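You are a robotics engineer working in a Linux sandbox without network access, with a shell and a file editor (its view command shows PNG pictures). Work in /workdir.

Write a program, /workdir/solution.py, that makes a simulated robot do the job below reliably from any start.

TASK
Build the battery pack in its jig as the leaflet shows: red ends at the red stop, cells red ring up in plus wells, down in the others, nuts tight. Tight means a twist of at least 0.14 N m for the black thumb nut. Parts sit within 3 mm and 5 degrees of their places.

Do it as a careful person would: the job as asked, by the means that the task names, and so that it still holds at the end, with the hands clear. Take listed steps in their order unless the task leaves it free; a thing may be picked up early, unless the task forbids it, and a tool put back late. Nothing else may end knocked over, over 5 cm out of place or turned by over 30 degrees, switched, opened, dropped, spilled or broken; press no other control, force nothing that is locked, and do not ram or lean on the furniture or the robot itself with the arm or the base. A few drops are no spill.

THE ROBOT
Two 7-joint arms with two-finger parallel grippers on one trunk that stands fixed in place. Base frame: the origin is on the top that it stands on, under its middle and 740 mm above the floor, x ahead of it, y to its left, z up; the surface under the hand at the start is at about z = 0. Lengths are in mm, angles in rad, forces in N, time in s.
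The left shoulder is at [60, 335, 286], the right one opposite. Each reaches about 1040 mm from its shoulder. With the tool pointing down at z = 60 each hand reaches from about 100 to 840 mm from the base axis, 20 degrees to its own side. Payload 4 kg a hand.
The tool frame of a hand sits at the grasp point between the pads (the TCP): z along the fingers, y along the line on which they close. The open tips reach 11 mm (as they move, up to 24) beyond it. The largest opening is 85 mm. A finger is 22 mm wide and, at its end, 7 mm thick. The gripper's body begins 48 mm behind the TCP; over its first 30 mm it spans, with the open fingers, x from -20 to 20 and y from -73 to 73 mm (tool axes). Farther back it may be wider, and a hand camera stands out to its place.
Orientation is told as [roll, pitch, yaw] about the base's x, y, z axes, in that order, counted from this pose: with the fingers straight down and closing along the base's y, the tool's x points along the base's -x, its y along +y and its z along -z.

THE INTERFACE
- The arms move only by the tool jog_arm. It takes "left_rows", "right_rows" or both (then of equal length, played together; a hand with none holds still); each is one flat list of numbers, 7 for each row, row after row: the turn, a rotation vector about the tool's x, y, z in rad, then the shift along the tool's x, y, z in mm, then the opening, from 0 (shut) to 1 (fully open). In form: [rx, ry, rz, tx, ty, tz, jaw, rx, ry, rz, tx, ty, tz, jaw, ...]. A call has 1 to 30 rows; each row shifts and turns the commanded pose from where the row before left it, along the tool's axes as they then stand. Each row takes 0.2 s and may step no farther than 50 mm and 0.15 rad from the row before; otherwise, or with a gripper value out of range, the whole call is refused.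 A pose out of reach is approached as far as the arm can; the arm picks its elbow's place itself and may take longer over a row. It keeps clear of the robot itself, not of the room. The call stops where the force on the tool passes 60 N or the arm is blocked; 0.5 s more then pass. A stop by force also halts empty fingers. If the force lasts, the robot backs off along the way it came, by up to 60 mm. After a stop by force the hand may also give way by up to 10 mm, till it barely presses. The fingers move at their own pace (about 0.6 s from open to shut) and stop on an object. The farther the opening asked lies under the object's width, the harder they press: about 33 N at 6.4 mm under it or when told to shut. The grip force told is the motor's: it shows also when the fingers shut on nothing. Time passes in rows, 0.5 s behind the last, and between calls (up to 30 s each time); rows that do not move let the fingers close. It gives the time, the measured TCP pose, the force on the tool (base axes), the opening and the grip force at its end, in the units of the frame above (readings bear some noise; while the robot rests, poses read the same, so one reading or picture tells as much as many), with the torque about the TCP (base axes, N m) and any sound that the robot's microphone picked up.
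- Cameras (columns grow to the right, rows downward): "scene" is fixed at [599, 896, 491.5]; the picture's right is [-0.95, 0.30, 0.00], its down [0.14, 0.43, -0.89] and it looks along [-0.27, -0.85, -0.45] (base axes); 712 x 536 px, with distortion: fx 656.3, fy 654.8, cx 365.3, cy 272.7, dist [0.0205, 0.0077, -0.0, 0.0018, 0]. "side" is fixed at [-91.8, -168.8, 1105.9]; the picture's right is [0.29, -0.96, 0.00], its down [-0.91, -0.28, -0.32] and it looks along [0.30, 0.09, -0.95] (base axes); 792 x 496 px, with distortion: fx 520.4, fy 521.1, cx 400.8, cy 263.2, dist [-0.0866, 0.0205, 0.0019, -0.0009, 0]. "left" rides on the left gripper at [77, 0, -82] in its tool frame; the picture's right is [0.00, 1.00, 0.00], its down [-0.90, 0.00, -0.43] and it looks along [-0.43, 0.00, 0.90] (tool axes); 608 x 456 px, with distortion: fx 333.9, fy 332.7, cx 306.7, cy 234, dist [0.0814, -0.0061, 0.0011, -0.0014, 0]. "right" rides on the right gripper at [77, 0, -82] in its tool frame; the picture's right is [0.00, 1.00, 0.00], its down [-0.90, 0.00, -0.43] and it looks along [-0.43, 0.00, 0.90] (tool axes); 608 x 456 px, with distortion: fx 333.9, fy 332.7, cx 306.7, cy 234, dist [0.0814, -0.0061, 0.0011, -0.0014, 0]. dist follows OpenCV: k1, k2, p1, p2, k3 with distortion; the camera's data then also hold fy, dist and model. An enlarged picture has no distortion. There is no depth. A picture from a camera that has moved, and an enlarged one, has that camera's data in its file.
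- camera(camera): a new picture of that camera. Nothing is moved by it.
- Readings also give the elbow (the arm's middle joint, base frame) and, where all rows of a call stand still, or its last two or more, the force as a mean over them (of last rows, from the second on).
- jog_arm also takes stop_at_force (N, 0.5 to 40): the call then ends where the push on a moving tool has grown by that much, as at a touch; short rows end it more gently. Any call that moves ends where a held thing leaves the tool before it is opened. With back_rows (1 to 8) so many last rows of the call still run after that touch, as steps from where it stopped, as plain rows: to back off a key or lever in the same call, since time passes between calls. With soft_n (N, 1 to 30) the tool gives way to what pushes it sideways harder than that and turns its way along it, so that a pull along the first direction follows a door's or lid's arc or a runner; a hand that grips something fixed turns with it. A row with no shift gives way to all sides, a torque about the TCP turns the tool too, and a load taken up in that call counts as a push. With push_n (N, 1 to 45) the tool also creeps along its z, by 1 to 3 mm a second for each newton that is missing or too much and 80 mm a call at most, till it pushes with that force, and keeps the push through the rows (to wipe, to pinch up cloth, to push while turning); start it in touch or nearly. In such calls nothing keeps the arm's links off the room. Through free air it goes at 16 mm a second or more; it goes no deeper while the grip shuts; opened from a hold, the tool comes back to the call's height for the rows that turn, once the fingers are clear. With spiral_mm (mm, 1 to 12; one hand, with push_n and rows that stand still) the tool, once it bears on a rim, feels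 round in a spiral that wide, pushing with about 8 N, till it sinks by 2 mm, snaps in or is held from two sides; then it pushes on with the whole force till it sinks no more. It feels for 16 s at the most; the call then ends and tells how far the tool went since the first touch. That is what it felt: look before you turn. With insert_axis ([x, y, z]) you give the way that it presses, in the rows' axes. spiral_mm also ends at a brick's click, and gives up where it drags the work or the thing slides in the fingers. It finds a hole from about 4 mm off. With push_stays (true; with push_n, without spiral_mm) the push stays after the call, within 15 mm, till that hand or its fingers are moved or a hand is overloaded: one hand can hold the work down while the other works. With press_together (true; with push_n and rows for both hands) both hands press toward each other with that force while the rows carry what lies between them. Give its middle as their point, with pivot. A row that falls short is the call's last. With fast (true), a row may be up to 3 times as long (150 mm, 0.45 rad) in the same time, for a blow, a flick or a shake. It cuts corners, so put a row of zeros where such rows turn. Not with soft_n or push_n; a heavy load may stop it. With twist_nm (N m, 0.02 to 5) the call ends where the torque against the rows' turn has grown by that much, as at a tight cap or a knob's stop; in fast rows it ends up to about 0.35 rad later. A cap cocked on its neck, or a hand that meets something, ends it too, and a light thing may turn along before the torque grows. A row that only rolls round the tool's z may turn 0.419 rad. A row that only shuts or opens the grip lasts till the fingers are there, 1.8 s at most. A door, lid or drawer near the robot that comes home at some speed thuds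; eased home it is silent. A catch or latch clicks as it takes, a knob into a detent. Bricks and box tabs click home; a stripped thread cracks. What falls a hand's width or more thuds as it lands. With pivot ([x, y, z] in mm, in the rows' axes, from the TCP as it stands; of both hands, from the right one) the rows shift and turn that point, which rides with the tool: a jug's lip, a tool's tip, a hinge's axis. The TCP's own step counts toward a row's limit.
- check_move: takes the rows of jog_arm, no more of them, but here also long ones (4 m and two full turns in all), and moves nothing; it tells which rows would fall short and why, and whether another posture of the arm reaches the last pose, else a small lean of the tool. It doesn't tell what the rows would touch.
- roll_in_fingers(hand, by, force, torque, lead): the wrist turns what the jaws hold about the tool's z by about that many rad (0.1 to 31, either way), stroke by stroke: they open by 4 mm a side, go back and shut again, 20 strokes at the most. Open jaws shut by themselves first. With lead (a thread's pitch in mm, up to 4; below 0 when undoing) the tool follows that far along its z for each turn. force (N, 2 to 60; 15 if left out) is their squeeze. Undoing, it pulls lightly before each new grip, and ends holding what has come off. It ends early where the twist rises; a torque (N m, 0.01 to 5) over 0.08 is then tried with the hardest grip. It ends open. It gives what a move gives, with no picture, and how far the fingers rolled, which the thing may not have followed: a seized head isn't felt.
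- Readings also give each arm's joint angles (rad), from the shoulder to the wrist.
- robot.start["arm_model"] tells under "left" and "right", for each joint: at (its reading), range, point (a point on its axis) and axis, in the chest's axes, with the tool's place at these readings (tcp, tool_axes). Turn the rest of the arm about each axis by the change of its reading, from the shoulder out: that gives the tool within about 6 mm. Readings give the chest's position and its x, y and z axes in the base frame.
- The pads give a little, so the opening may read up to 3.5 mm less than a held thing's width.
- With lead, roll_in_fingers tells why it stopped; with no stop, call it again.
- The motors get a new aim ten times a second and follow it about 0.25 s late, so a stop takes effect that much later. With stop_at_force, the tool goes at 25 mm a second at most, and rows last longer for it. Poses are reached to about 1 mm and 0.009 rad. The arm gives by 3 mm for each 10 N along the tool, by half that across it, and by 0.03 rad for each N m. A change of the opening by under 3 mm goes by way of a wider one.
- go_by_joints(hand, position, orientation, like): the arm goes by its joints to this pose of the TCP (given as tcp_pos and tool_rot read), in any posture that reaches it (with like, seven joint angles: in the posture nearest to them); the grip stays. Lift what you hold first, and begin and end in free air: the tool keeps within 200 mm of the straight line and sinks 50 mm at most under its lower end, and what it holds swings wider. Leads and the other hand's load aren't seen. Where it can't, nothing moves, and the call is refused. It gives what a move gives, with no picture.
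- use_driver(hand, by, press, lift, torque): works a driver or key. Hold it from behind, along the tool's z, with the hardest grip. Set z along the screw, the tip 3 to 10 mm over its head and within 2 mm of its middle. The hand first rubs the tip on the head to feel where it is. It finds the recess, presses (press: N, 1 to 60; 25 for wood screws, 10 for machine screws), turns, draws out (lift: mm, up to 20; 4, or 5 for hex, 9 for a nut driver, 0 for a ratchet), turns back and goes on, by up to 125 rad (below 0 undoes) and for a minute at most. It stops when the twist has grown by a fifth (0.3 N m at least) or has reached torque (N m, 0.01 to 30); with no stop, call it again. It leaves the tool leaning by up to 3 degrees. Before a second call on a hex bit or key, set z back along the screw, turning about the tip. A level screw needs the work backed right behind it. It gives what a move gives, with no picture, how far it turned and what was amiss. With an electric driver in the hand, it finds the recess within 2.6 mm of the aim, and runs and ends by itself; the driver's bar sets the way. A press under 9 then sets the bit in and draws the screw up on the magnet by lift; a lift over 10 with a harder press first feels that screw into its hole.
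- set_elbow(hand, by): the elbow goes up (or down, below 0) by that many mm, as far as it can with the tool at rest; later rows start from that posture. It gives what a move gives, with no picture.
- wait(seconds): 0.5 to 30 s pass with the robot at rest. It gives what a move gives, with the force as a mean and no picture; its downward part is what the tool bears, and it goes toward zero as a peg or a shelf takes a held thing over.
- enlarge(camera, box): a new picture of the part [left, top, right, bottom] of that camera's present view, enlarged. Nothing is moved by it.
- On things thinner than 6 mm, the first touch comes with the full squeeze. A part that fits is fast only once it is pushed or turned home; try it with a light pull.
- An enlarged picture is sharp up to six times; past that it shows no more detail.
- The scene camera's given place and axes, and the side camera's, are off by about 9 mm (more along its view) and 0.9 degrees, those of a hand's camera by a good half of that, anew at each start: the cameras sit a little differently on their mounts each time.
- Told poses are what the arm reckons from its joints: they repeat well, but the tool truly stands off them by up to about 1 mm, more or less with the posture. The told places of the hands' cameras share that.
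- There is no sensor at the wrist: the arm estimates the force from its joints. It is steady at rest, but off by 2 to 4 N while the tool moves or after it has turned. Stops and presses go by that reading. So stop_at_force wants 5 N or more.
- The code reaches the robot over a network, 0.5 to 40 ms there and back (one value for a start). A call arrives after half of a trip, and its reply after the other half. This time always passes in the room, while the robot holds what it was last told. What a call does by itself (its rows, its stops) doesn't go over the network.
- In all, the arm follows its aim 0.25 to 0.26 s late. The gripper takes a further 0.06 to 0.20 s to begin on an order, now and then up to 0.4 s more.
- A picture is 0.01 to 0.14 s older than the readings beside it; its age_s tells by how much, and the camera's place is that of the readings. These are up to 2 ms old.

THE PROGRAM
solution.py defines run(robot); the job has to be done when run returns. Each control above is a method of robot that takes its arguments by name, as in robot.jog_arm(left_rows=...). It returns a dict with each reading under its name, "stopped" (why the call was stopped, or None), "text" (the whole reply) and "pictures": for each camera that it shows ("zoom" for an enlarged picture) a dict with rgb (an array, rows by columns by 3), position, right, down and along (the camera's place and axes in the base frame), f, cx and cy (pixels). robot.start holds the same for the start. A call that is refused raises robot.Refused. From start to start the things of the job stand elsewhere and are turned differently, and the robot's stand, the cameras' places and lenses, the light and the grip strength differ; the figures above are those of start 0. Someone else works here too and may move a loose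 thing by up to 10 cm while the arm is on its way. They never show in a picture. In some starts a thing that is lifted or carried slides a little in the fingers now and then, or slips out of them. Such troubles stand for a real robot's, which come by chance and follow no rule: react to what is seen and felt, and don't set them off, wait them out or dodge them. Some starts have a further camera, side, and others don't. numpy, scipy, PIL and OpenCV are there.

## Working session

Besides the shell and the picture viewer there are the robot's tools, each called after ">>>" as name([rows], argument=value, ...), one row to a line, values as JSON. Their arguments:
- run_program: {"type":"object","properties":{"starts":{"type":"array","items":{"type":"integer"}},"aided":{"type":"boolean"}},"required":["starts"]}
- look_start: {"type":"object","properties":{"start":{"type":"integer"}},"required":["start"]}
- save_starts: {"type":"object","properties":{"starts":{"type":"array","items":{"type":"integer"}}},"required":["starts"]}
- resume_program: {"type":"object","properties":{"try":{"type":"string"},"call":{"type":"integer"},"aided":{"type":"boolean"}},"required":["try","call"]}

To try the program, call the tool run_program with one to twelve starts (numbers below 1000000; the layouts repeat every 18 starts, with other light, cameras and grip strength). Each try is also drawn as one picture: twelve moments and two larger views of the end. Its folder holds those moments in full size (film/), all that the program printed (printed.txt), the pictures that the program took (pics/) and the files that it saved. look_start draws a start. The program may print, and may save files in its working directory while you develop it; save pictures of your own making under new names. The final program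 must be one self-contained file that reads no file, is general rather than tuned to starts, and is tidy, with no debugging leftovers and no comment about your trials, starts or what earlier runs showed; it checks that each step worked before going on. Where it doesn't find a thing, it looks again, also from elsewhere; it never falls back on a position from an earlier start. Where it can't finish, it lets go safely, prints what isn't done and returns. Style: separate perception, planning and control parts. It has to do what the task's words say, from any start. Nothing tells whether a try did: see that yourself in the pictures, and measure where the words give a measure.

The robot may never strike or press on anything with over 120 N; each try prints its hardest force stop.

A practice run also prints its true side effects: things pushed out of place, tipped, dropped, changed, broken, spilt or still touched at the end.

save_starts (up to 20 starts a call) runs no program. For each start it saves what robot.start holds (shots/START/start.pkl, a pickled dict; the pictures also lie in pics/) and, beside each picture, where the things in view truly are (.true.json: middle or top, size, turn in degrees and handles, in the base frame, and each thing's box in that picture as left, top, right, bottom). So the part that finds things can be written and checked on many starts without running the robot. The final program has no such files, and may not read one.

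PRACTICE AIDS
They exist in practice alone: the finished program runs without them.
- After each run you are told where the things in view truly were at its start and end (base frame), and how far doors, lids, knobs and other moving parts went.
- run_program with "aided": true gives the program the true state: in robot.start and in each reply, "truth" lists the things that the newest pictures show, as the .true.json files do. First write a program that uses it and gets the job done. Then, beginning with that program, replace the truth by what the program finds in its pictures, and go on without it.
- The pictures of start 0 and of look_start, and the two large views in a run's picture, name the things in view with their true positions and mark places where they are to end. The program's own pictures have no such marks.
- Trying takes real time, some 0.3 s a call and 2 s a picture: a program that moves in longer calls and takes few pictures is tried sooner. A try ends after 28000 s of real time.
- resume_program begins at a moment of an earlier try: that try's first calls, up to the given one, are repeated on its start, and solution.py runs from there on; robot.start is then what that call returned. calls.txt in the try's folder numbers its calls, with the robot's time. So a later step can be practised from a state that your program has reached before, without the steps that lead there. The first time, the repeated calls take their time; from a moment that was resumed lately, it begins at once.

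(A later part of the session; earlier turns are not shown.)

```bash
cd /workdir && cat src/68_handler.py src/70_job.py
```

```text
# =============================================================================
# Skills: handling parts
# =============================================================================

class Handler:
    """Picks parts up, passes them on and puts them in."""

    def __init__(self, crew, scout):
        self.crew, self.scout, self.world, self.plan = crew, scout, crew.world, crew.plan

    def pick(self, pick):
        thing, arm = pick.thing, pick.reach.arm
        arm.set_opening(FULL_OPENING)
        self.crew.travel(arm, pick.reach.postures)
        first = self.scout.check_target(arm, thing)
        tool, reach = self.renewed(pick)
        if not reach and self.plan.scenery().distance(
                carry(above(tool, NEAR, pick.slanted), hand_probes(round(arm.opening))[0])).min() < 4:
            raise Setback(f"the {thing.kind.name} has to be taken in another way")
        arm.move(above(tool, NEAR, pick.slanted))
        self.scout.check_again(arm, thing, first)
        _, reach = self.renewed(pick)
        if not reach:
            raise Setback(f"the {thing.kind.name} has to be taken in another way")
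        arm.set_opening(reach.opening)
        arm.move(above(reach.tool, 24, pick.slanted))
        arm.jog(reach.tool, 4, stop_at_force=10)
        miss = inv(reach.tool) @ arm.pose
        if norm(miss[:3, 3]) > 4:
            raise Setback(f"the fingers met something on the way to the {thing.kind.name}")
        self.grip(arm, thing, Grip(pick.twin @ pick.grip.pose @ shift(miss[:3, 3] * [1, 0, 1]), pick.grip.width))
        arm.move(above(arm.pose, 25, pick.slanted), 6, stop_at_force=25)
        arm.move(reach.near)
        arm.move(reach.hover)
        self.scout.check_grip(arm)

    def renewed(self, pick):
        """The tool's pose for a pick with its thing where it now is, and the reach to it if there is room."""
        thing, old = pick.thing, pick.reach
        twins = [turn(Z, angle) for angle in np.arange(180) * PI / 90] if thing.kind.round else thing.kind.twins
        pick.twin = min(twins, key=lambda twin: norm(between(old.tool, thing.pose @ twin @ pick.grip.pose)[3:]))
        tool = thing.pose @ pick.twin @ pick.grip.pose
        change = between(old.tool, tool)
        if norm(change[:3]) > 20 or norm(change[3:]) > 0.4:
            raise Setback(f"the {thing.kind.name} lies otherwise than it seemed")
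        return tool, self.plan.grasp(old.arm, pick, moved(old.hover, change))

    def grip(self, arm, thing, grip):
        """Shuts the fingers on a thing."""
        opening = arm.opening
        arm.set_opening(0)
        if not arm.fits(grip):
            arm.set_opening(opening)
            raise Setback(f"the fingers did not shut on the {thing.kind.name}")
        arm.held, arm.grip, thing.state = thing, grip, "held"

    def let_go(self, arm, opening):
        thing, arm.held = arm.held, None
        thing.pose, thing.state = arm.part_pose, "loose"
        arm.set_opening(opening)
        return thing

    def hand_over(self, handover):
        giver, reach = handover.give.arm, handover.take
        taker, thing = reach.arm, giver.held
        self.crew.travel(giver, handover.give.postures[0])
        taker.set_opening(FULL_OPENING)
        self.crew.travel(taker, reach.postures, True)
        before = giver.grip.pose
        self.scout.check_grip(giver)
        slide = between(before, giver.grip.pose)
        if norm(slide[:3]) > 5 or norm(slide[3:]) > 0.15:
            raise Setback(f"the {thing.kind.name} has slid in the fingers")
        tool = self.scout.sight_handover(giver, taker) @ handover.grip.pose
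        try:
            taker.move(tool @ shift(-38 * Z))
            taker.set_opening(reach.opening)
            taker.move(tool, 4, stop_at_force=10)
            self.grip(taker, thing, handover.grip)
        except Setback:
            taker.jog(reach.hover, 10)
            raise
        giver.held = None
        try:
            giver.set_opening(handover.give.opening)
        finally:
            giver.jog(giver.pose @ shift(-70 * Z), 15)
        giver.set_opening(FULL_OPENING)

    def set_down(self, reach):
        arm = reach.arm
        self.crew.travel(arm, reach.postures)
        self.scout.check_around(arm, reach.tool[:3, 3])
        if self.plan.clearance(arm, reach.postures, reach.opening, self.plan.scenery(), arm.load(), -8.0).min() < 0:
            raise Setback("the spot on the table is taken")
        arm.move(reach.near)
        arm.move(shift(0, 0, 12) @ reach.tool)
        arm.jog(shift(0, 0, -4) @ reach.tool, 1.5, stop_at_force=7)
        thing = self.let_go(arm, reach.opening)
        flat = self.world.laid_flat(thing, thing.pose)
        thing.pose = thing.kind.unspun(thing.pose if flat is None else flat)
        self.back_off(reach)
        self.scout.check_around(arm, thing.middle)

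    def set_down_here(self, arm):
        """Lowers a part straight down till it bears, and lets go of it."""
        arm.jog(shift(0, 0, -arm.pose[2, 3]) @ arm.pose, 4, stop_at_force=7)
        self.let_go(arm, arm.opening + 10)
        self.crew.rise(arm)

    def back_off(self, reach):
        arm = reach.arm
        arm.jog(above(arm.pose, 24), 8)
        for way in (reach.near, reach.hover):
            if way[2, 3] > arm.pose[2, 3]:
                arm.jog(pose(arm.pose[:3, :3], way[:3, 3]))
        arm.set_opening(FULL_OPENING)

    def post_observer(self, reach, slot):
        """Brings the other hand's camera to where it sees the slot from the side; None if there is no such place."""
        arm = reach.arm
        observer, low = self.plan.other(arm), shift(0, 0, slot.entry + 6) @ reach.tool
        skin = slot.kind.skin[::max(1, len(slot.kind.skin) // 40)]
        targets = carry(low @ inv(arm.grip.pose), skin)
        hands = [solid for tool in (low, reach.tool) for solid in placed(tool, hand_solids(arm.opening + 8))]
        extra = arm.solids() + hands + arm.chain.solids(reach.postures[0], arm.opening)[-3:]
        unsure = unit(targets.mean(0) - carry(low, CAMERA[:3, 3])) if slot.kind is NUT else reach.tool[:3, 0]
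        found = self.plan.viewpoint([observer], targets, (300, 360, 430), 1.0, across=[unsure], extra=extra, need=0.3)
        if found:
            observer.set_opening(FULL_OPENING)
            self.crew.travel(observer, found[1], True)
        return found and observer

    def seated_tool(self, arm, slot):
        """The tool's pose at which the held part sits in its slot."""
        seat, part = self.world.seat(slot), arm.part_pose
        if slot.kind.round:
            return pose(swing(part[:3, 2], seat[:3, 2]) @ part[:3, :3], seat[:3, 3]) @ arm.grip.pose
        return min((seat @ twin for twin in slot.kind.twins), key=lambda s: norm(between(part, s)[3:])) @ arm.grip.pose

    def align(self, reach, observer, slot):
        """Brings a held part square over its slot, just short of touching."""
        arm = reach.arm
        for look in range(4):
            self.scout.sight_slot(arm, observer, slot)
            tool = self.seated_tool(arm, slot)
            if norm(between(reach.tool, tool)[:3]) > 12 or norm(between(reach.tool, tool)[3:]) > 0.2:
                raise Setback(f"the {slot.kind.name} has slid in the fingers")
            misses = carry(tool, arm.load()) - carry(arm.pose, arm.load())
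            if look and np.abs(misses[:, :2]).max() < 0.45:
                return
            arm.move(shift(0, 0, slot.entry + 4) @ tool, 12, stop_at_force=10)
            if look and np.abs(misses[:, :2]).max() < 1.0:
                return

    def lower(self, arm, slot, again):
        """Sinks an aligned part till it bears; tells whether that is in its seat.
        Only the jig is firm enough to feel round on: the pack would tip."""
        seated = self.seated_tool(arm, slot)[2, 3] + THREAD_LENGTH * (slot.kind is NUT)
        slack = 1.25 if slot.kind is NUT else 3.8 if slot.kind.size > 100 else 2.8
        arm.jog(shift(0, 0, seated - 7 - arm.pose[2, 3]) @ arm.pose, 1.5, stop_at_force=8)
        if again and slot.base is JIG and arm.pose[2, 3] > seated + slack:
            arm.feel_down(3)
            if arm.pose[2, 3] > seated + slack:
                arm.jog(shift(0, 0, seated - 7 - arm.pose[2, 3]) @ arm.pose, 1.5, stop_at_force=8)
        return arm.pose[2, 3] < seated + slack

    def withdraw(self, arm, slot):
        """Lifts a part off its slot again. A nut is first turned back: on the thread, it would lift the pack."""
        clear = shift(0, 0, slot.entry + 8) @ self.seated_tool(arm, slot)
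        if slot.kind is NUT:
            arm.move(arm.part_pose @ turn(Z, 1.0) @ arm.grip.pose)
            arm.move(shift(0, 0, clear[2, 3] - arm.pose[2, 3]) @ arm.pose, 8)
        arm.move(clear, 8)

    def insert(self, reach, slot):
        """Puts the held part into its slot, and sees that it sits there."""
        arm, thing = reach.arm, reach.arm.held
        self.crew.travel(arm, reach.postures)
        observer = self.post_observer(reach, slot)
        before = arm.grip.pose
        self.scout.check_grip(arm)
        if norm(between(before, arm.grip.pose)[:3]) > 8 or norm(between(before, arm.grip.pose)[3:]) > 0.13:
            raise Setback(f"the {slot.kind.name} has slid in the fingers")
        arm.move(reach.near)
        try:
            for attempt, nudge in enumerate((0, 0, 1.2, -1.2)):
                self.align(reach, observer, slot)
                if nudge:
                    arm.move(shift(nudge * unit(arm.pose[:3, 0] * [1, 1, 0])) @ arm.pose)
                if self.lower(arm, slot, attempt > 0):
                    break
                self.withdraw(arm, slot)
            else:
                raise Setback(f"the {slot.kind.name} did not go into its place")
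        except Slipped:
            pass
        self.let_go(arm, arm.opening if slot.kind is NUT and arm.fits(arm.grip) else reach.opening)
        slot.thing, thing.pose = thing, self.world.seat(slot)
        if slot.kind is NUT and arm.fits(arm.grip):
            self.start_nut(arm, slot)
            arm.set_opening(reach.opening)
        self.back_off(reach)
        self.check_seat([arm] + [observer] * bool(observer), slot)

    def start_nut(self, arm, slot):
        """Runs a nut down to just over the cover, which would tilt if one nut pressed on it alone."""
        slot.screwed = 0.0
        for _ in range(2):
            rolled, resists = arm.roll(THREAD_ANGLE / 2 - 2.5, 0.06)
            slot.screwed += rolled
            if resists:
                break
        slot.thing.pose = shift(0, 0, THREAD_LENGTH * (1 - slot.screwed / THREAD_ANGLE)) @ slot.thing.pose

    def check_seat(self, arms, slot):
        """Notes a part as seated if it is seen so; else it counts as lost, after a second look from elsewhere."""
        thing = slot.thing
        for second_look in (False, True):
            if second_look:
                sights = [unit(thing.middle - carry(arms[0].pose, CAMERA[:3, 3]))]
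                found = self.plan.viewpoint(arms[:1], thing.skin[thing.skin[:, 2] > thing.skin[:, 2].max() - 3],
                                            (190, 240, 300), 0.5, sights, without=[thing])
                if found:
                    self.crew.travel(*found)
            offset = self.scout.sight_seat(arms, slot)
            if offset is not None and slot.holds(offset):
                thing.state = "seated"
                return
        slot.thing = None
        if offset is None:
            self.world.things.remove(thing)
            self.world.lost_at = thing.middle
        else:
            thing.state, thing.pose = "loose", self.world.seat(slot) @ offset
        raise Setback(f"the {slot.kind.name} does not sit in its place")

    def close_in_on_nut(self, slot):
        """Brings a hand's open fingers round a nut on its post, and feels that it is there; returns the reach."""
        nut = slot.thing
        grip = min((g for g in NUT.grips if lean_of(g.pose) < 0.01), key=lambda g: g.cost)
        reaches = [reach for arm in self.crew.arms if (reach := self.plan.put(arm, grip, slot, [nut]))]
        if not reaches:
            raise Setback("no hand reaches the nut")
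        reach = min(reaches, key=lambda r: np.abs(r.postures[-1] - r.arm.joints).sum())
        arm = reach.arm
        arm.set_opening(FULL_OPENING)
        self.crew.travel(arm, reach.postures)
        arm.move(reach.near)
        tool = pose(reach.tool[:3, :3], self.scout.sight_nut(arm, nut) + grip.pose[:3, 3])
        arm.set_opening(grip.width + 10)
        arm.move(shift(0, 0, 14) @ tool)
        arm.jog(tool, 3, stop_at_force=10)
        if arm.pose[2, 3] > tool[2, 3] + 3:
            raise Setback("the fingers met something on the way to the nut")
        arm.set_opening(grip.width - 8)
        there = arm.fits(grip)
        arm.set_opening(reach.opening)
        if not there:
            self.world.things.remove(nut)
            self.world.lost_at, slot.thing, slot.screwed = nut.middle, None, None
            raise Setback("the nut is not on its post")
        return reach

    def tighten(self, slot):
        """Turns a started nut till it is tight; tells how far it turned. One that jams is undone again."""
        nut, reach = slot.thing, self.close_in_on_nut(slot)
        arm, turned, tight = reach.arm, 0.0, False
        for torque in NUT_TORQUES:
            rolled, tight = arm.roll(30.0, torque)
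            turned += rolled
            if tight:
                break
        slot.screwed = (slot.screwed or 0.0) + turned
        jammed = tight and slot.screwed < THREAD_ANGLE / 4
        if jammed:
            arm.roll(-slot.screwed - PI, 0.3)
        nut.pose = self.world.seat(slot)
        arm.set_opening(reach.opening + 2)
        self.back_off(reach)
        if jammed or not tight:
            nut.state, slot.thing, slot.screwed = "loose", None, None
            raise Setback("the nut has not taken the thread")
        return turned
# =============================================================================
# The job
# =============================================================================

class Job:
    PATIENCE = 14                    # setbacks in one step

    def __init__(self, robot):
        self.troubles = (Setback, robot.Refused, ValueError, IndexError, cv2.error)
        self.crew = Crew(robot)
        self.world, self.plan = self.crew.world, self.crew.plan
        self.scout = Scout(self.crew)
        self.handler = Handler(self.crew, self.scout)
        self.slots, self.purpose = leaflet_steps(), "slot"
        self.tight, self.rounds = [], 0

    def undone(self):
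        return ([slot.name for slot in self.slots if not (slot.thing and slot.thing.state == "seated")]
                + [f"tightening {slot.name}" for slot in self.slots if slot.kind is NUT and slot not in self.tight])

    def run(self):
        self.scout.survey()
        if self.world.missing([JIG]):
            print("The jig was not found.")
            return
        fewest, setbacks, moves = len(self.undone()), 0, 0
        while self.undone() and setbacks < self.PATIENCE and moves < 4 * self.PATIENCE:
            self.plan.whim = 0.5 * max(0, setbacks - 1) + 0.2 * max(0, moves - 14)
            moves += 1
            try:
                self.advance()
            except self.troubles as setback:
                print(f"{self.undone()[0]}: {setback}")
                setbacks += 1
                self.recover(setbacks)
            if len(self.undone()) < fewest:
                fewest, setbacks, moves, self.plan.tried = len(self.undone()), 0, 0, []

    def advance(self):
        """Makes the next move toward the first step that is not done."""
        slot = next((slot for slot in self.slots if not (slot.thing and slot.thing.state == "seated")), None)
        holder = next((arm for arm in self.crew.arms if arm.held), None)
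        if holder:
            self.deliver(holder, slot)
        elif slot:
            self.fetch(slot)
        else:
            self.tighten_next()

    def fetch(self, slot):
        if self.world.missing() and (self.world.lost_at is not None or slot.kind is CASE):
            self.scout.find(PARTS)
        elif not self.world.loose(slot.kind):
            self.scout.find([slot.kind])
        if slot.kind is NUT and self.adopt_nut(slot):
            return
        things, in_the_way = self.world.loose(slot.kind), self.plan.in_the_way(slot)
        if not things:
            self.world.phantoms.clear()
            raise Setback(f"no {slot.kind.name} is to be seen")
        if in_the_way and in_the_way[0].kind is not slot.kind or len(in_the_way) > 1:
            things, pick = in_the_way[:1], self.plan.pick_to_set_down(in_the_way[0])
            self.purpose = "aside"
        else:
            things = in_the_way or things
            pick, self.purpose = self.plan.supply(things, slot), "slot"
        for neighbour in [] if pick else self.plan.neighbours(things):
            pick, self.purpose = self.plan.pick_to_set_down(neighbour), "aside"
            if pick:
                break
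        if not pick:
            self.scout.look_at(things[0])
            raise Setback(f"no hand can take the {things[0].kind.name}")
        self.plan.tried.append(pick.reach)
        self.handler.pick(pick)

    def deliver(self, arm, slot):
        kind = arm.held.kind
        if self.purpose == "slot" and slot and slot.kind is kind:
            if reach := self.plan.put(arm, arm.grip, slot):
                self.plan.tried.append(reach)
                return self.handler.insert(reach, slot)
            if kind not in (LINK, NUT) and (handover := self.plan.handover(arm, arm.grip, slot)):
                self.plan.tried += [handover.give, handover.take]
                return self.handler.hand_over(handover)
        if reach := self.plan.set_down(arm, kind, arm.grip):
            self.plan.tried.append(reach)
            return self.handler.set_down(reach)
        raise Setback(f"there is nowhere to put the {kind.name}")

    def adopt_nut(self, slot):
        """A nut that has been turned on its post and is seen there again may be on the thread, and is not pulled."""
        seat = self.world.seat(slot)
        for nut in self.world.loose(NUT) if slot.screwed is not None else []:
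            if norm((nut.middle - seat[:3, 3])[:2]) < 5 and nut.middle[2] > seat[2, 3]:
                slot.thing, nut.pose, nut.state = nut, seat, "seated"
                return True
        return False

    def tighten_next(self):
        """The cover rocks, so a nut that has turned far may have changed the other one's hold."""
        nuts = [slot for slot in self.slots if slot.kind is NUT]
        slot = min((slot for slot in reversed(nuts) if slot not in self.tight), key=lambda s: round(s.screwed or 0))
        turned = self.handler.tighten(slot)
        self.rounds += 1
        self.tight = self.tight * (turned < 0.3 * self.rounds) + [slot]

    def note_losses(self):
        for arm in self.crew.arms:
            if arm.held and not arm.fits(arm.grip):
                self.world.things.remove(arm.held)
                self.world.lost_at, arm.held = arm.pose[:3, 3] * [1, 1, 0], None

    def recover(self, setbacks):
        """Takes stock after a setback, and gets the hands clear."""
        self.tight = [slot for slot in self.tight if slot.thing]
        if setbacks % 4 == 0:
            self.purpose = "aside"
        for _ in range(2):
            self.note_losses()
            with contextlib.suppress(*self.troubles):
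                for arm in self.crew.arms:
                    self.crew.rise(arm)
                if setbacks % 3 == 0:
                    self.crew.go_home()
                return
        self.note_losses()

    def finish(self):
        """Puts down what is still held, and takes the hands clear."""
        self.plan.whim = 0.0
        for tries_left in (2, 1, 0):
            try:
                for arm in self.crew.arms:
                    if arm.held and tries_left and (reach := self.plan.set_down(arm, arm.held.kind, arm.grip)):
                        self.handler.set_down(reach)
                    elif arm.held:
                        self.handler.set_down_here(arm)
                self.crew.go_home()
                return
            except self.troubles:
                self.recover(1)


def run(robot):
    job = Job(robot)
    try:
        job.run()
    finally:
        job.finish()
        undone = job.undone()
        print("Not done: " + "; ".join(undone) if undone else "The pack is built and both nuts are tight.")
```

```bash
cd /workdir && cat src/65_skills.py src/60_control.py
```

```text
# =============================================================================
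# Skills: moving about and looking
# =============================================================================

class Crew:
    """Both arms, moving about one world without meeting."""

    def __init__(self, robot):
        self.arms = [Arm(robot, side) for side in ("left", "right")]
        self.world = World(np.vstack([arm.ground() for arm in self.arms]))
        self.plan = Planner(self.world, self.arms)

    def travel(self, arm, postures, other_stays=False):
        """Takes an arm to the last of postures, after sending the other one home if that is near any of them."""
        postures, other = np.reshape(postures, (-1, 7)), self.plan.other(arm)
        if not (other_stays or other.at_home) and self.plan.crowds(arm, postures):
            self.travel(other, other.home, True)
        if np.abs(postures[-1] - arm.joints).max() < 0.02:
            return
        ways = self.plan.route(arm, postures[-1])
        if not (other_stays or other.at_home) and (ways is None or len(ways) > 2):
            self.travel(other, other.home, True)
            ways = self.plan.route(arm, postures[-1])
        ways = ways or self.plan.route(arm, postures[-1], thorough=True)
        if ways is None:
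            raise Setback(f"the {arm.side} arm has no free way")
        if not all(arm.swing_to(way) for way in ways):
            raise Setback(f"the {arm.side} arm was stopped on its way")

    def rise(self, arm):
        """Lifts a hand, and what it holds, clear of all that lies on the table; opens it if it is empty."""
        points = hand_probes(round(arm.opening))[0]
        lowest = carry(arm.pose, np.vstack([points, arm.load()]) if arm.held else points)[:, 2].min()
        if lowest < CLUTTER_TOP + 10:
            lift, scenery = CLUTTER_TOP + 15 - lowest, self.plan.scenery()
            rooms = [min(scenery.distance(carry(above(arm.pose, share * lift, slanted), points), 4.0).min()
                         for share in (0.25, 0.5, 0.75, 1)) for slanted in (False, True)]
            if not arm.jog(above(arm.pose, lift, rooms[1] > rooms[0] + 4), 15, stop_at_force=25) and arm.short:
                inward = unit((arm.chain.shoulder - arm.pose[:3, 3]) * [1, 1, 0])
                arm.jog(shift(60 * inward + 50 * Z) @ arm.pose, 15)
        if not arm.held:
            arm.set_opening(FULL_OPENING)

    def go_home(self):
        """Sends both arms home, first the one that has a free way."""
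        for arm in sorted(self.arms, key=lambda a: self.plan.route(a, a.home) is None):
            self.travel(arm, arm.home, True)

    def view(self, arm, points=None, rim=8.0):
        """A picture of a hand's camera: of all that it sees, or enlarged around points."""
        view = (points is not None and arm.close_up(points, rim)) or arm.picture()
        view.robot = [solid for a in self.arms for solid in a.solids()] + self.plan.fixtures()
        return view


class Scout:
    """Finds what lies where."""
    FINGER_BOXES = ((0, 290, 221, 456), (387, 290, 608, 456))
    QUARTERS = [(x, y, x + 336, y + 252) for x in (0, 272) for y in (0, 204)]

    def __init__(self, crew):
        self.crew, self.world, self.plan = crew, crew.world, crew.plan

    def lookouts(self, around=None):
        """Moves the arms from lookout to lookout till all of the table, or what lies around a point, has been shown."""
        for _ in range(16):
            spots = self.world.unsearched()
            spots = spots[np.min([np.linalg.norm((spots - a.chain.shoulder)[:, :2], axis=1)
                                  for a in self.crew.arms], axis=0) < 950]
            if around is not None:
                spots = spots[np.linalg.norm((spots - around)[:, :2], axis=1) < 220]
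            found = self.plan.lookout(spots, 25)
            if not found:
                return
            arm, joints = found
            try:
                self.crew.travel(arm, joints)
                yield arm
            except Setback:
                self.world.searched |= in_sight(arm.chain.forward(joints)[2] @ CAMERA, self.world.GRID)

    def survey(self):
        """The first look round, in which the hands' cameras are also calibrated on the open fingers."""
        views, pairs = [], {arm: [] for arm in self.crew.arms}
        for arm in self.crew.arms:
            arm.set_opening(FULL_OPENING)
            arm.jog(shift(0, 0, max(0, 390 - arm.pose[2, 3])) @ arm.pose)
        for arm in itertools.chain(self.crew.arms, self.lookouts()):
            view = self.crew.view(arm)
            self.world.chart(view)
            views.append((arm, view))
            if len(pairs[arm]) < 3:
                pairs[arm].append((copy.copy(view), [arm.picture(box) for box in self.FINGER_BOXES]))
            self.choose_homes()
        for arm in self.crew.arms:
            arm.mount = camera_mount(arm.camera, pairs[arm])
        for arm, view in views:
            view.pose = view.told @ arm.mount
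        detect(self.world, [view for _, view in views], SEARCH_ORDER)
        self.find((LEAFLET, JIG))
        self.world.floor = 0.0
        self.world.add_board_rest()
        self.choose_homes()

    def choose_homes(self):
        for arm in self.crew.arms:
            arm.home = self.plan.home(arm)

    def find(self, kinds):
        """Looks for the missing things of these kinds: near where one was lost, then all over the table."""
        rounds = [(self.world.lost_at, False)] * (self.world.lost_at is not None) + [(None, False), (None, True)]
        whim = self.plan.whim
        for around, eager in rounds:
            if not self.world.missing(kinds):
                break
            self.world.searched[:] = False
            self.plan.whim = whim + 0.6 * eager
            for arm in self.lookouts(around):
                views = [self.crew.view(arm)]
                self.world.chart(views[0])
                review(self.world, views[0])
                if NUT in self.world.missing(kinds):
                    views += [arm.picture(box) for box in self.QUARTERS]
                for view in views:
                    view.robot = views[0].robot
                detect(self.world, views[1:] or views, SEARCH_ORDER if self.world.floor else PARTS, eager)
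                if not self.world.missing(kinds):
                    break
        self.plan.whim, self.world.lost_at = whim, None

    def check_around(self, arm, focus):
        """Brings the loose parts up to date with what a hand's camera shows."""
        view = self.crew.view(arm)
        review(self.world, view, focus)
        detect(self.world, [view], PARTS)

    def look_at(self, thing):
        """Looks at a loose thing anew, from wherever it shows well."""
        found = self.plan.viewpoint(self.crew.arms, thing.skin[::5], (240, 320, 420), without=[thing], need=0.5)
        if found:
            self.crew.travel(*found)
            self.check_target(found[0], thing)

    def check_target(self, arm, thing):
        """Looks at a thing from its hover, to see that it is still there, and exactly where."""
        self.check_around(arm, thing.middle)
        view = thing in self.world.things and self.crew.view(arm, thing.skin, 20.0)
        if not view or not confirm(thing, view, self.world):
            self.world.lost_at = thing.middle
            raise Setback(f"the {thing.kind.name} is not where it was")
        return view

    def check_again(self, arm, thing, earlier):
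        """Looks at a thing from near by, together with an earlier view."""
        view, before = self.crew.view(arm, thing.skin), thing.pose
        open_share, agreeing = presence(thing, view, self.world)
        gone = open_share > 0.3 and min(agreeing, refit(thing, [view], self.world, 2.0)) < 0.45
        thing.pose = before
        if gone or refit(thing, [earlier, view], self.world, 2.0) < 0.36:
            raise Setback(f"the {thing.kind.name} has moved")

    def check_grip(self, arm):
        """Measures how a part sits between the fingers."""
        arm.settle()
        arm.held.pose = arm.likely_part_pose
        found = locate_held(arm.held, arm.pose, self.crew.view(arm, arm.held.skin, 14.0), self.world)
        if found.support > 0.6:
            arm.grip = Grip(inv(found.pose) @ arm.pose, arm.grip.width)

    def sight_handover(self, giver, taker):
        """Where the giver's part is, as the taker reckons places."""
        skin = carry(giver.part_pose, giver.held.kind.skin)
        own, across = self.crew.view(giver, skin), self.crew.view(taker, skin)
        own.wobble, across.wobble = (0.05, 0.0002), (1.2, 0.004)
        own.blockers = across.blockers = Shape(own.robot)
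        told, part = across.pose, held_guess(giver.held.kind, giver.likely_part_pose, giver.pose)
        fit([part], [own, across], 4.0)
        if part.support < 0.45:
            raise Setback(f"the {giver.held.kind.name} is not seen where it was held")
        return told @ inv(across.pose) @ part.pose

    def sight_slot(self, arm, observer, slot):
        """Measures a held part and the base of its slot against each other, from two sides if may be."""
        arm.settle()
        skin, base = carry(arm.part_pose, slot.kind.skin), self.world.of(slot.base)[0]
        views = [self.crew.view(arm, np.vstack([skin, base.skin]))]
        if slot.kind.size < 100:
            views.append(self.crew.view(arm, skin, 14.0))
        for view in views:
            view.wobble = (0.05, 0.0002)
        if observer:
            views.append(self.crew.view(observer, np.vstack([skin, base.skin])))
            views[-1].wobble = (1.2, 0.004)
        starts = [arm.pose @ turn(Y, pivoted) @ inv(arm.pose) @ arm.likely_part_pose
                  for pivoted in (0, 0.07, -0.07, 0.15, -0.15)]
        part, under = locate_on_base([held_guess(slot.kind, start, arm.pose) for start in starts],
                                     slot, views, self.world)
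        if min(part.support, under.support) < 0.5:
            raise Setback(f"the {slot.kind.name} is not seen clearly over its place")
        arm.grip = Grip(inv(part.pose) @ arm.pose, arm.grip.width)
        self.world.place_base(slot, under.pose)

    def sight_seat(self, arms, slot):
        """How a part lies against its seat, in the seat's axes, or None where it is not seen there."""
        thing, base = slot.thing, self.world.of(slot.base)[0]
        points = np.vstack([thing.skin, base.skin]) if slot.kind.size > 100 else thing.skin
        views = [self.crew.view(arm, points, 8.0 if slot.kind.size > 100 else 45.0) for arm in arms]
        for view in views[1:]:
            view.wobble = (1.2, 0.004)
        spread = (2, 2, 0.3 if slot.kind is NUT and len(views) == 1 else 3, 0.03, 0.03, 0.02)
        part, under = locate_on_base([Guess(slot.kind.shape, thing.pose, spread)], slot, views, self.world)
        least = 0.68 if slot.kind is NUT else 0.55
        if part.support < least or presence(Thing(slot.kind, part.pose), views[0], self.world, [thing])[1] < 0.5:
            return None
        return inv(under.pose @ slot.seat) @ part.pose

    def sight_nut(self, arm, nut):
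        """Where a nut on its post is, as that arm reckons places."""
        view = self.crew.view(arm, nut.skin, 20.0)
        view.blockers = Shape(view.robot)
        view.wobble, guess = (0.05, 0.0002), Guess(NUT.shape, nut.pose, (2, 2, 0.3, 0.01, 0.01, 0.001))
        fit([guess], [view], 3.0)
        return (guess if guess.support > 0.6 else nut).pose[:3, 3]
# =============================================================================
# Control: the arms and their cameras
# =============================================================================

class Setback(Exception):
    """A step did not work out, and may be tried again after a new look."""


class Slipped(Setback):
    """What a hand held has left it."""


class Arm:
    def __init__(self, robot, side):
        self.robot, self.side = robot, side
        start = robot.start
        chest = pose(np.transpose(start["chest axes"]), start["chest position"])
        self.chain = Chain(start["arm_model"][side], chest)
        self.tones, self.mount = [], np.eye(4)
        self.bias = np.zeros(3)                       # of the readings against the steadier places of the camera
        self.held, self.grip, self.moves = None, None, 0
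        self.read(start)
        self.camera = CAMERA @ shift(0, 0, carry(inv(self.pose @ CAMERA), start["pictures"][side]["position"])[2])
        self.jaw, self.home, self.settled = min(1.0, self.opening / FULL_OPENING), self.joints, True

    def read(self, reply):
        def value(name):
            return np.array(reply[f"{self.side}_{name}"], float)

        axes = Rotation.from_euler("xyz", value("tool_rot")).as_matrix() @ DOWN
        self.pose = pose(axes, value("tcp_pos") - self.bias)
        self.joints, self.force, self.opening = value("joint angles"), value("force"), float(value("gripper_width"))
        self.stopped = reply.get("stopped")
        self.short = any("out of reach" in key for key in reply)
        self.reply = reply

    def after(self, reply):
        self.read(reply)
        self.moves, self.settled = self.moves + 1, False
        if self.held and not self.fits(self.grip):
            raise Slipped(f"the {self.held.kind.name} slipped from the {self.side} hand")
        return reply

    def load(self):
        """Points on the held thing, in the tool frame."""
        return carry(inv(self.grip.pose), self.held.kind.skin) if self.held else None

    def solids(self):
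        return placed(self.pose, hand_solids(self.opening)) + self.chain.solids(self.joints, 0)[-3:]

    def cargo(self):
        return placed(self.part_pose, self.held.kind.solids) if self.held else []

    def ground(self):
        """Points over which the room is surely free: under the arm, and round its shoulder."""
        elbow, wrist, tool = self.chain.forward(self.joints)
        rings = ((self.chain.shoulder, 125), (self.chain.shoulder * [1, 0, 1] - 200 * X, 100), (elbow, 70),
                 (wrist, 90), (tool[:3, 3], 125))
        return np.array([middle + radius * ray_of(k * PI / 6) for middle, radius in rings for k in range(12)])

    def parked(self):
        return self.chain.solids(self.home, FULL_OPENING)

    def fits(self, grip):
        """Whether the shut fingers stand as far apart as that grip wants."""
        return -6.0 < self.opening - grip.width < 3.5

    @property
    def at_home(self):
        return np.abs(self.joints - self.home).max() < 0.1

    @property
    def part_pose(self):
        return self.pose @ inv(self.grip.pose)

    @property
    def likely_part_pose(self):
        """Where the held part would be if the pads lay flat on it."""
        return self.pose @ inv(self.held.kind.squared(self.grip))

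    # ---- moving ----

    def rows(self, rows, **options):
        flat = [float(number) for row in rows for number in (*row, self.jaw)]
        return self.after(self.robot.jog_arm(**{f"{self.side}_rows": flat}, **options))

    def jog(self, goal, step=35.0, **options):
        """Goes straight to a pose; tells whether it got there without a stop."""
        change = between(self.pose, goal)
        count = max(1, math.ceil(max(norm(change[:3]) / step, norm(change[3:]) / 0.12)))
        poses = [moved(self.pose, change * k / count) for k in range(count + 1)]
        hops = [inv(a) @ b for a, b in itertools.pairwise(poses)]
        for first in range(0, count, 30):
            self.rows([np.r_[vector_of(hop), hop[:3, 3]] for hop in hops[first:first + 30]], **options)
            if self.stopped or self.short:
                return False
        return True

    def move(self, goal, step=35.0, **options):
        if not self.jog(goal, step, **options):
            raise Setback(f"the {self.side} arm " + (f"was {self.stopped}" if self.stopped else "fell short"))

    def set_opening(self, opening):
        jaw = float(np.clip(opening / FULL_OPENING, 0, 1))
        if abs(jaw - self.jaw) > 0.005:
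            self.jaw = jaw
            self.rows([np.zeros(6)])

    def swing_to(self, joints, depth=0):
        """Goes to a posture along the straight line in joint angles, in hops that keep close to their chords."""
        tools = self.chain.forward(np.linspace(self.joints, joints, 9))[2]
        places = tools[:, :3, 3]
        bulge = np.linalg.norm(places - np.linspace(places[0], places[-1], 9), axis=1).max()
        sag = min(places[0, 2], places[-1, 2]) - places[:, 2].min()
        if (bulge < 150 and sag < 35) or depth > 2:
            try:
                self.after(self.robot.go_by_joints(
                    hand=self.side, position=places[-1].tolist(), like=np.asarray(joints).tolist(),
                    orientation=Rotation.from_matrix(tools[-1, :3, :3] @ DOWN).as_euler("xyz").tolist()))
                return not self.stopped
            except self.robot.Refused:
                if depth > 2:
                    return all(self.jog(tool) for tool in tools[2::2])
        return self.swing_to((self.joints + joints) / 2, depth + 1) and self.swing_to(joints, depth + 1)

    def feel_down(self, radius):
        """Feels round for the way down."""
        self.rows([np.zeros(6)] * 2, push_n=10, spiral_mm=radius, insert_axis=(-self.pose[2, :3]).tolist())

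    def roll(self, by, torque):
        """Turns a nut in the fingers; tells how far, and whether the twist rose to the torque."""
        reply = self.after(self.robot.roll_in_fingers(hand=self.side, by=by, force=15, torque=torque,
                                                      lead=math.copysign(THREAD_PITCH, by)))
        self.jaw = self.opening / FULL_OPENING
        return abs(float(reply.get("fingers rolled", 0))), "torque" in (self.stopped or "")

    def settle(self):
        if not self.settled:
            self.after(self.robot.wait(seconds=0.5))
            self.settled = True

    # ---- looking ----

    def picture(self, box=None):
        """A view of the whole field of the hand's camera, or of a part of it."""
        self.settle()
        edges = [int(edge) for edge in ((0, 0, *CAMERA_SIZE) if box is None else box)]
        shot = self.robot.enlarge(camera=self.side, box=edges)["pictures"]["zoom"]
        if box is None and len(self.tones) < 9 and (tone := table_tone(shot["rgb"])) is not None:
            self.tones.append(tone)
        view = View(shot, np.median(self.tones or [TABLE_RGB], axis=0), self.mount, (self.side, self.moves))
        read, self.pose = self.pose, view.told @ inv(self.camera)
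        self.bias = self.bias + 0.4 * (read - self.pose)[:3, 3]
        return view

    def close_up(self, points, rim=8.0):
        """An enlarged view around points, or None where they are out of sight."""
        local = carry(inv(self.pose @ self.camera @ self.mount), points)
        depths = np.maximum(local[:, 2:], 30)
        pixels = local[:, :2] / depths * CAMERA_FOCAL + CAMERA_SIZE / 2
        low = np.maximum((pixels - rim * CAMERA_FOCAL / depths).min(0) - 6, 0)
        high = np.minimum((pixels + rim * CAMERA_FOCAL / depths).max(0) + 6, CAMERA_SIZE)
        if (high - low).min() < 20:
            return None
        half = CAMERA_SIZE / 2 * max(0.17, ((high - low) / CAMERA_SIZE).max())
        middle = np.clip((low + high) / 2, half, CAMERA_SIZE - half)
        return self.picture(np.r_[middle - half, middle + half])
```

```bash
cd /workdir && cat src/40_world.py && cat tmp/r7.py && cat dev/hook.py && cat dev/build.sh
```

```text
# =============================================================================
# Perception: what is where on the table
# =============================================================================

@dataclass(eq=False)
class Thing:
    kind: Kind
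    pose: np.ndarray
    state: str = "loose"             # or "held", or "seated"

    @property
    def middle(self):
        return carry(self.pose, self.kind.middle)

    @property
    def skin(self):
        return carry(self.pose, self.kind.skin)


def fence(points):
    """The convex outline of points, as rows of inward normal and offset."""
    corners = cv2.convexHull(np.asarray(points, np.float32)[:, :2].copy())[:, 0].astype(float)
    normals = unit(np.roll(corners, -1, 0) - corners)[:, ::-1] * [-1, 1]
    return np.c_[normals, -(normals * corners).sum(1)]


def depth_in(outline, points):
    return (points[..., :2] @ outline[:, :2].T + outline[:, 2]).min(-1)


def in_sight(camera, points, screen=None):
    """Which points on the table a hand's camera at that pose shows well."""
    local, ways = carry(inv(camera), points), points - camera[:3, 3]
    ranges = np.linalg.norm(ways, axis=1)
    good = (np.abs(local[:, :2]) * CAMERA_FOCAL < local[:, 2:] * (CAMERA_SIZE / 2 - 45)).all(1)
    good &= -ways[:, 2] > 0.68 * ranges
    if screen is not None:
        good[good] = screen.cast(camera[:3, 3], unit(ways[good]), 8.0)[0] > ranges[good] - 45
    return good


class World:
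    """The things known so far, and how far the table reaches: walls may stand anywhere beyond it."""
    SHEET = (96, 121)
    GRID = np.c_[np.indices(SHEET).reshape(2, -1).T * 20.0 - (500, 1200), np.zeros(math.prod(SHEET))]

    def __init__(self, robot_ground):
        self.things, self.phantoms, self.lost_at = [], [], None
        self.floor = 285.0           # until the tall leaflet has been looked for, the arms stay above its height
        self.robot_ground = robot_ground
        self.table_seen, self.glimpsed, self.searched = np.zeros((3, len(self.GRID)), bool)
        self.table = self.room = fence(robot_ground)
        self.table_corners = robot_ground * [1, 1, 0]

    def of(self, kind):
        return [thing for thing in self.things if thing.kind is kind]

    def loose(self, kind=None):
        return [t for t in self.things if t.kind in PARTS and t.state == "loose" and kind in (None, t.kind)]

    def missing(self, kinds=PARTS):
        return [kind for kind in kinds if len(self.of(kind)) < kind.count]

    def standing(self, without=()):
        return [thing for thing in self.things if thing.state != "held" and thing not in without]

    def solids(self, without=()):
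        return [solid for thing in self.standing(without) for solid in placed(thing.pose, thing.kind.solids)]

    def seat(self, slot):
        return self.of(slot.base)[0].pose @ slot.seat

    def base(self, slot):
        """What a slot's part is set on: those things, and their shape as one."""
        first = self.of(slot.base)[0]
        things = [first] + [t for t in self.things if t.state == "seated" and t not in (first, slot.thing)
                            and first.kind is CASE]
        return things, Shape(s for t in things for s in placed(inv(first.pose) @ t.pose, t.kind.solids))

    def place_base(self, slot, where):
        """Corrects the pose of a slot's base, and of all that sits on it."""
        things = self.base(slot)[0]
        change = where @ inv(things[0].pose)
        for thing in things:
            thing.pose = change @ thing.pose

    def add_board_rest(self):
        """A board that lies high over the parts holder hides the rest under it."""
        for board in self.of(BOARD):
            if 13 < board.pose[2, 3] < 24 and board.pose[2, 2] > 0.99 and not self.of(BOARD_REST):
                under = shift(board.pose[:3, 3] * [1, 1, 0]) @ turn(Z, heading(board.pose))
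                self.things.append(Thing(BOARD_REST, under))

    def levels(self, view, pixel):
        """The heights on which a thing seen at a pixel may lie."""
        ray = view.rays([pixel])
        reach = Shape(self.solids()).cast(view.eye, ray)[0][0]
        top = view.eye[2] + reach * ray[0, 2] if reach < np.inf else 0
        return [0, 7] + [top] * bool(14 < top < 130)

    def buried(self, thing):
        """Whether a thing would lie inside another one."""
        return Shape(self.solids([thing])).distance(thing.middle[None])[0] < -1

    def heights_under(self, thing, points):
        """For each point, the height of what lies under it, other than that thing."""
        under = Shape(s for s in self.solids([thing]) if s.pose[2, 3] < points[:, 2].min() + 8)
        eye = points.mean(0) + 1e4 * Z
        rays = unit(points - eye)
        return np.maximum(eye[2] + under.cast(eye, rays)[0] * rays[:, 2], 0)

    def grounded(self, thing, where, eye):
        """The pose, further along the line of sight from eye, in which a thing just bears on what is under it."""
        skin = carry(where, thing.kind.skin)
        gap = (skin[:, 2] - self.heights_under(thing, skin)).min()
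        sight = unit(skin.mean(0) - eye)
        return shift(sight * gap / max(-sight[2], 0.5)) @ where if abs(gap) < 8 else where

    def laid_flat(self, thing, where):
        """The nearest pose in which a thing rests level on what is known to be under it, or None."""
        kind = thing.kind
        where = kind.unspun(where)
        ups = kind.ups + tuple(-up for up in kind.ups if kind.twins is HALF_TURN and not up[2])
        up = max(ups, key=lambda u: where[2, :3] @ u)
        up = up * np.sign(where[2, :3] @ up)
        if where[2, :3] @ up < 0.97:
            return None
        middle = carry(where, kind.middle)
        where = shift(middle) @ pose(swing(where[:3, :3] @ up, Z)) @ shift(-middle) @ where
        skin = carry(where, kind.skin)
        foot = skin[skin[:, 2] < skin[:, 2].min() + 1.5]
        tops = self.heights_under(thing, foot)
        bearing = foot[tops > tops.max() - 1]
        if len(bearing) < len(foot) and not np.all([(bearing - middle) @ ray_of(k * PI / 6) > 1.5
                                                    for k in range(12)] @ np.ones(len(bearing))):
            return None
        drop = skin[:, 2].min() - tops.max()
        return shift(0, 0, -drop) @ where if abs(drop) < 8 else None

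    def inside(self, points):
        return depth_in(self.room, points) + 20

    def table_points(self, rim=0.0):
        return self.GRID[depth_in(self.table, self.GRID) > rim]

    def unsearched(self):
        """Points of the table, and of the unknown around it, that no picture has shown well yet."""
        depth = depth_in(self.table, self.GRID)
        return self.GRID[~self.searched & ((depth > 0) | (depth > -150) & ~self.glimpsed)]

    def chart(self, view):
        """Notes what a view shows of the table top, and widens the known room by it."""
        screen = Shape(view.robot + [s for t in self.things if t.kind in TALL for s in placed(t.pose, t.kind.solids)])
        self.searched |= in_sight(view.pose, self.GRID, screen)
        pixels, ways = view.project(self.GRID), unit(self.GRID - view.eye)
        shown = view.holds(pixels, 3) & (ways[:, 2] < -0.35) & (ways @ view.pose[:3, 2] > 0)
        shown[shown] = np.isinf(screen.cast(view.eye, ways[shown], 8.0)[0])
        self.glimpsed |= shown & (ways[:, 2] < -0.5)
        columns, rows = np.round(pixels[shown]).astype(int).T
        top = cv2.erode((view.odds[..., TABLE] > 0.6).astype(np.uint8), np.ones((3, 3), np.uint8))
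        self.table_seen[shown] |= top[rows, columns] > 0
        solid = cv2.morphologyEx(self.table_seen.reshape(self.SHEET).astype(np.uint8), cv2.MORPH_OPEN, np.ones((2, 2)))
        _, labels, stats, _ = cv2.connectedComponentsWithStats(solid)
        points = self.GRID[((labels > 0) & (stats[labels, cv2.CC_STAT_AREA] > 25)).ravel()]
        if len(points):
            self.table, self.room = fence(points), fence(np.vstack([points, self.robot_ground]))
            self.table_corners = points[depth_in(self.table, points) < 0.1]
import glob,pickle,sys,time
for f in sorted(glob.glob('/workdir/src/*.py')): exec(compile(open(f).read(),f,'exec'))
np.set_printoptions(suppress=True,linewidth=200)
def fat(d): v=View.__new__(View); v.__dict__.update(d); v.rgb=v.rgb.astype(np.float32); v.blockers=Shape([]); v._blurred={}; return v
S=[]; _f=fit
def fit(g,v,s): r=_f(g,v,s); S.append((s,g[0].support)); return r
def go(told,pairs):
    S.clear(); t=time.time(); m=camera_mount(told,pairs); return told@m,max(q for s,q in S if s==1.0),sum(s==8.0 for s,_ in S),time.time()-t
st=lambda a,b: np.round(between(np.eye(4),inv(a)@b)*[1,1,1,1e3,1e3,1e3],1)
rng=np.random.default_rng(int(sys.argv[1]))
for f in sorted(glob.glob('tmp/pairs/*'))[int(sys.argv[1])::2]:
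    told,pairs=pickle.load(open(f,'rb')); pairs=[(fat(w),[fat(c) for c in cs]) for w,cs in pairs]
    cam,sup,n,t=go(told,pairs); o=f'{f[10:-4]:14s} {len(pairs)} {st(told,cam)} sup {sup:.2f} n{n} {t:.0f}s'
    for k in range(int(sys.argv[2])):
        e=rng.normal(size=6)*[3,3,6,.0065,.0065,.0065]*1.8; c2,s2,n,t=go(cam@inv(moved(np.eye(4),e)),pairs); d=st(cam,c2)
        o+=f' | n{n} {np.abs(d[:3]).max():.1f}/{np.abs(d[3:]).max():.1f}'+(f' BAD {e.round(3)} {s2:.2f}' if np.abs(d[:3]).max()>.6 or np.abs(d[3:]).max()>3 else '')
    print(o,flush=True)
# ---- development hook: logging, recording, checkpoints ----
import pickle, os, time, io, traceback, warnings
exec(open('/workdir/dev/tools.py').read())
_G = globals()
_NAMED = {id(v): k for k, v in list(_G.items()) if isinstance(v, Kind) or isinstance(v, type) and v.__module__ == Kind.__module__}
DEBUG = []
class _H: refused = object()
class _H(_H): calls = 0; clock = 0; depth = 0; out = None; fits = []; shots = 0; job = None; truth = {}; dir = '.'; quiet=False
def log(*a):
    if _H.out is None: _H.out = open(_H.dir + '/log.txt', 'w')
    for d in DEBUG:
        if not _H.quiet or d[0].strip() in ('ACCEPT',): print('      .', *d, file=_H.out)
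    DEBUG.clear()
    print('%4d %6.0f %s' % (_H.calls, _H.clock, ' ' * _H.depth), *a, file=_H.out, flush=True)
def fmt(step): return str(np.round(np.asarray(step) * [1, 1, 1, 1e3, 1e3, 1e3], 1))
def rel(a, b): return between(np.eye(4), inv(a) @ b)
def _pack(reply):
    r = dict(reply); r['pictures'] = {k: dict(p, rgb=cv2.imencode('.png', np.asarray(p['rgb']))[1]) for k, p in reply.get('pictures', {}).items()}
    return r
def _unpack(r):
    r = dict(r); r['pictures'] = {k: dict(p, rgb=cv2.imdecode(p['rgb'], 1)) for k, p in r['pictures'].items()}
    return r
class Proxy:
    def __init__(s, robot):
        s.r, s.start, s.Refused = robot, robot.start, robot.Refused; _H.refused = robot.Refused
        s.f = open('calls.pkl', 'wb'); pickle.dump((_H.calls, 'start', {}, _pack(robot.start)), s.f)
    def __getattr__(s, name):
        def call(**k):
            _H.calls += 1
            try: reply = getattr(s.r, name)(**k)
            except s.Refused as e:
                pickle.dump((_H.calls, name, k, str(e)), s.f); s.f.flush(); log('REFUSED', name, str(e)[:300]); raise
            pickle.dump((_H.calls, name, k, _pack(reply)), s.f); s.f.flush()
            _note(name, k, reply)
            return reply
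        return call
def _note(name, k, reply):
    _H.clock = reply.get('clock', _H.clock)
    if 'truth' in reply and name == 'enlarge': _H.truth = reply['truth']
    if reply.get('stopped') or any('out of reach' in key for key in reply) or name == 'roll_in_fingers' or 'sound' in reply.get('text', '').lower():
        log('  !', name, reply.get('stopped'), {q: v for q, v in reply.items() if 'reach' in q or 'roll' in q or 'sound' in q.lower() or 'felt' in q or 'sank' in q})
class _P(pickle.Pickler):
    def persistent_id(s, o):
        if isinstance(o, Proxy) or o is _H.refused: return 'robot' if isinstance(o, Proxy) else 'refused'
        return _NAMED.get(id(o))
def restore(path, robot):
    class U(pickle.Unpickler):
        def persistent_load(s, k): return robot if k == 'robot' else robot.Refused if k == 'refused' else _G[k]
    return U(open(path, 'rb')).load()
def _d(o):
    if isinstance(o, Thing): return f'{o.kind.name}@{o.middle.round(1)}^{math.degrees(math.acos(np.clip(o.pose[2,2],-1,1))):.0f}'
    if isinstance(o, Arm): return o.side
    if isinstance(o, Slot): return o.name
    if isinstance(o, Kind): return o.name
    if isinstance(o, Pick): return f'{_d(o.thing)} {_d(o.reach)}'
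    if isinstance(o, Reach): return f'{o.arm.side}{o.tool[:3,3].round()}/{math.degrees(lean_of(o.tool)):.0f} op{o.opening:.0f}'
    if isinstance(o, Handover): return _d(o.give)
    if isinstance(o, (list, tuple)): return ','.join(map(_d, o))
    if isinstance(o, np.ndarray): return fmt(rel(np.eye(4), o)) if o.shape == (4, 4) else str(o.round(1)) if o.size < 4 else ''
    return str(o) if isinstance(o, (int, float, bool, type(None))) else ''
_appraise = appraise
def appraise(thing, score, evidence, world):
    w = _appraise(thing, score, evidence, world); DEBUG.append((_d(thing), 'sc', round(score, 2), len(evidence), round(w, 2))); return w
_fit = fit
def fit(guesses, views, span):
    before = [g.pose for g in guesses]; cams = [v.pose for v in views]
    r = _fit(guesses, views, span)
    _H.fits = _H.fits[-5:] + [(list(guesses), [copy.copy(v) for v in views], before, cams)]
    return r
def _wrap(cls, name, shot=False):
    f = getattr(cls, name)
    def g(s, *a, **k):
        log(name, *map(_d, a)); _H.depth += 1; _H.fits = []; t = time.process_time(); r = None
        try:
            r = f(s, *a, **k); return r
        finally:
            if shot and _H.fits:
                gs, vs, before, cams = _H.fits[-1]; _H.shots += 1
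                sheet([overlay(v, gs) for v in vs], len(vs), f'{_H.dir}/o{_H.calls:04d}_{name}.jpg')
                log('  fit', *[f'sup {q.support:.2f}/{q.count} {fmt(between(b, q.pose))}' for q, b in zip(gs, before)], 'cam', fmt(between(cams[-1], vs[-1].pose)))
            t = time.process_time() - t
            if _d(r) not in ('None', '') or t > 8 and cls is not Handler: log('  ->', _d(r), '%.0fs' % t if t > 3 else '')
            elif name in ('check_target', 'check_again'): log('  ->', _d(a[1]))
            _H.depth -= 1
    setattr(cls, name, g)
for n in ('pick', 'hand_over', 'set_down', 'insert', 'lower', 'tighten', 'check_seat', 'post_observer'): _wrap(Handler, n)
for n in ('survey', 'find', 'look_at'): _wrap(Scout, n)
for n in ('check_target', 'check_again', 'check_grip', 'sight_handover', 'sight_slot', 'sight_seat', 'sight_nut'): _wrap(Scout, n, True)
_lower = Handler.lower
def lower(s, arm, slot, feel):
    r = _lower(s, arm, slot, feel); log('   height over seat %.1f' % (arm.pose[2, 3] - s.seated_tool(arm, slot)[2, 3]), arm.force); return r
Handler.lower = lower
_grip = Handler.grip
def grip(s, arm, thing, g):
    try: _grip(s, arm, thing, g)
    finally: log('   shut %.1f of %.1f' % (arm.opening, g.width))
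Handler.grip = grip
_advance, _recover = Job.advance, Job.recover
def advance(s):
    _H.job = s
    _P(open(f'{_H.dir}/ck{_H.calls:04d}.pkl', 'wb')).dump(s)
    if not getattr(_H, 'listed', 0):
        _H.listed = 1; log('WORLD', *map(_d, s.world.things)); log('mounts', *[fmt(rel(np.eye(4), a.mount)) for a in s.crew.arms])
    if os.path.exists('/workdir/dev/halt'): raise KeyboardInterrupt
    _advance(s)
def recover(s, *a):
    e = sys.exc_info()[1]; log('SETBACK', e, '|', ' < '.join(f.name for f in traceback.extract_tb(e.__traceback__)[::-1] if f.name not in ('g', 'advance', 'run')) if e else '')
    if e is not None and not isinstance(e, (Setback, _H.refused)): log('BUG', traceback.format_exc())
    _recover(s, *a)
Job.advance, Job.recover = advance, recover
def go(robot, ck=None):
    if ck:
        job = restore(ck, robot); job.scout.survey = lambda: None
        _H.job = job
        def once(): del job.scout.survey
        job.scout.survey = once
    else: job = Job(robot)
    try: job.run()
    except Exception: log(traceback.format_exc()); raise
    finally:
        job.finish(); log('END', job.undone(), 'cpu %.0f' % time.process_time()); print('UNDONE', job.undone(), 'clock', _H.clock)
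def run(robot):
    ck = open('/workdir/dev/resume').read().strip() if os.path.exists('/workdir/dev/resume') else None
    if ck: _H.calls = int(ck[-8:-4])
    go(Proxy(robot), ck)
if os.path.exists('/workdir/dev/quick'):
    Arm.roll = lambda s, by, t: (0.0, True)
    Handler.tighten = lambda s, slot: 0.0
if os.path.exists('/workdir/dev/fake'):
    _pick = Handler.pick; _rng = np.random.default_rng(int(open('/workdir/dev/fake').read() or 0)); _faked = []
    _supply = Planner.supply
    def supply(s, things, slot):
        if slot.kind not in _faked and (p := _supply(s, things, slot)):
            _faked.append(slot.kind); t = p.thing; old = t.pose
            for _ in range(60):
                m = t.middle * [1, 1, 0]; t.pose = shift(_rng.uniform(25, 100) * ray_of(_rng.uniform(0, 7))) @ shift(m) @ turn(Z, _rng.uniform(-.5, .5)) @ shift(-m) @ old
                if s.scenery([t]).distance(t.skin).min() > -1.5 and s.world.inside(t.skin).min() > 60 and (q := _supply(s, [t], slot)):
                    log('FAKE', _d(t), 'truly', carry(old, t.kind.middle).round()); return q
                t.pose = old
        return _supply(s, things, slot)
    Planner.supply = supply
#!/bin/bash
# usage: dev/build.sh [extra files]  -> solution.py
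cd /workdir; python3 - "$@" <<'P'
import sys,glob
fs=sorted(glob.glob('src/*.py'))+sys.argv[1:]
open('solution.py','w').write('\n\n\n'.join(open(f).read().strip('\n') for f in fs)+'\n')
P
```

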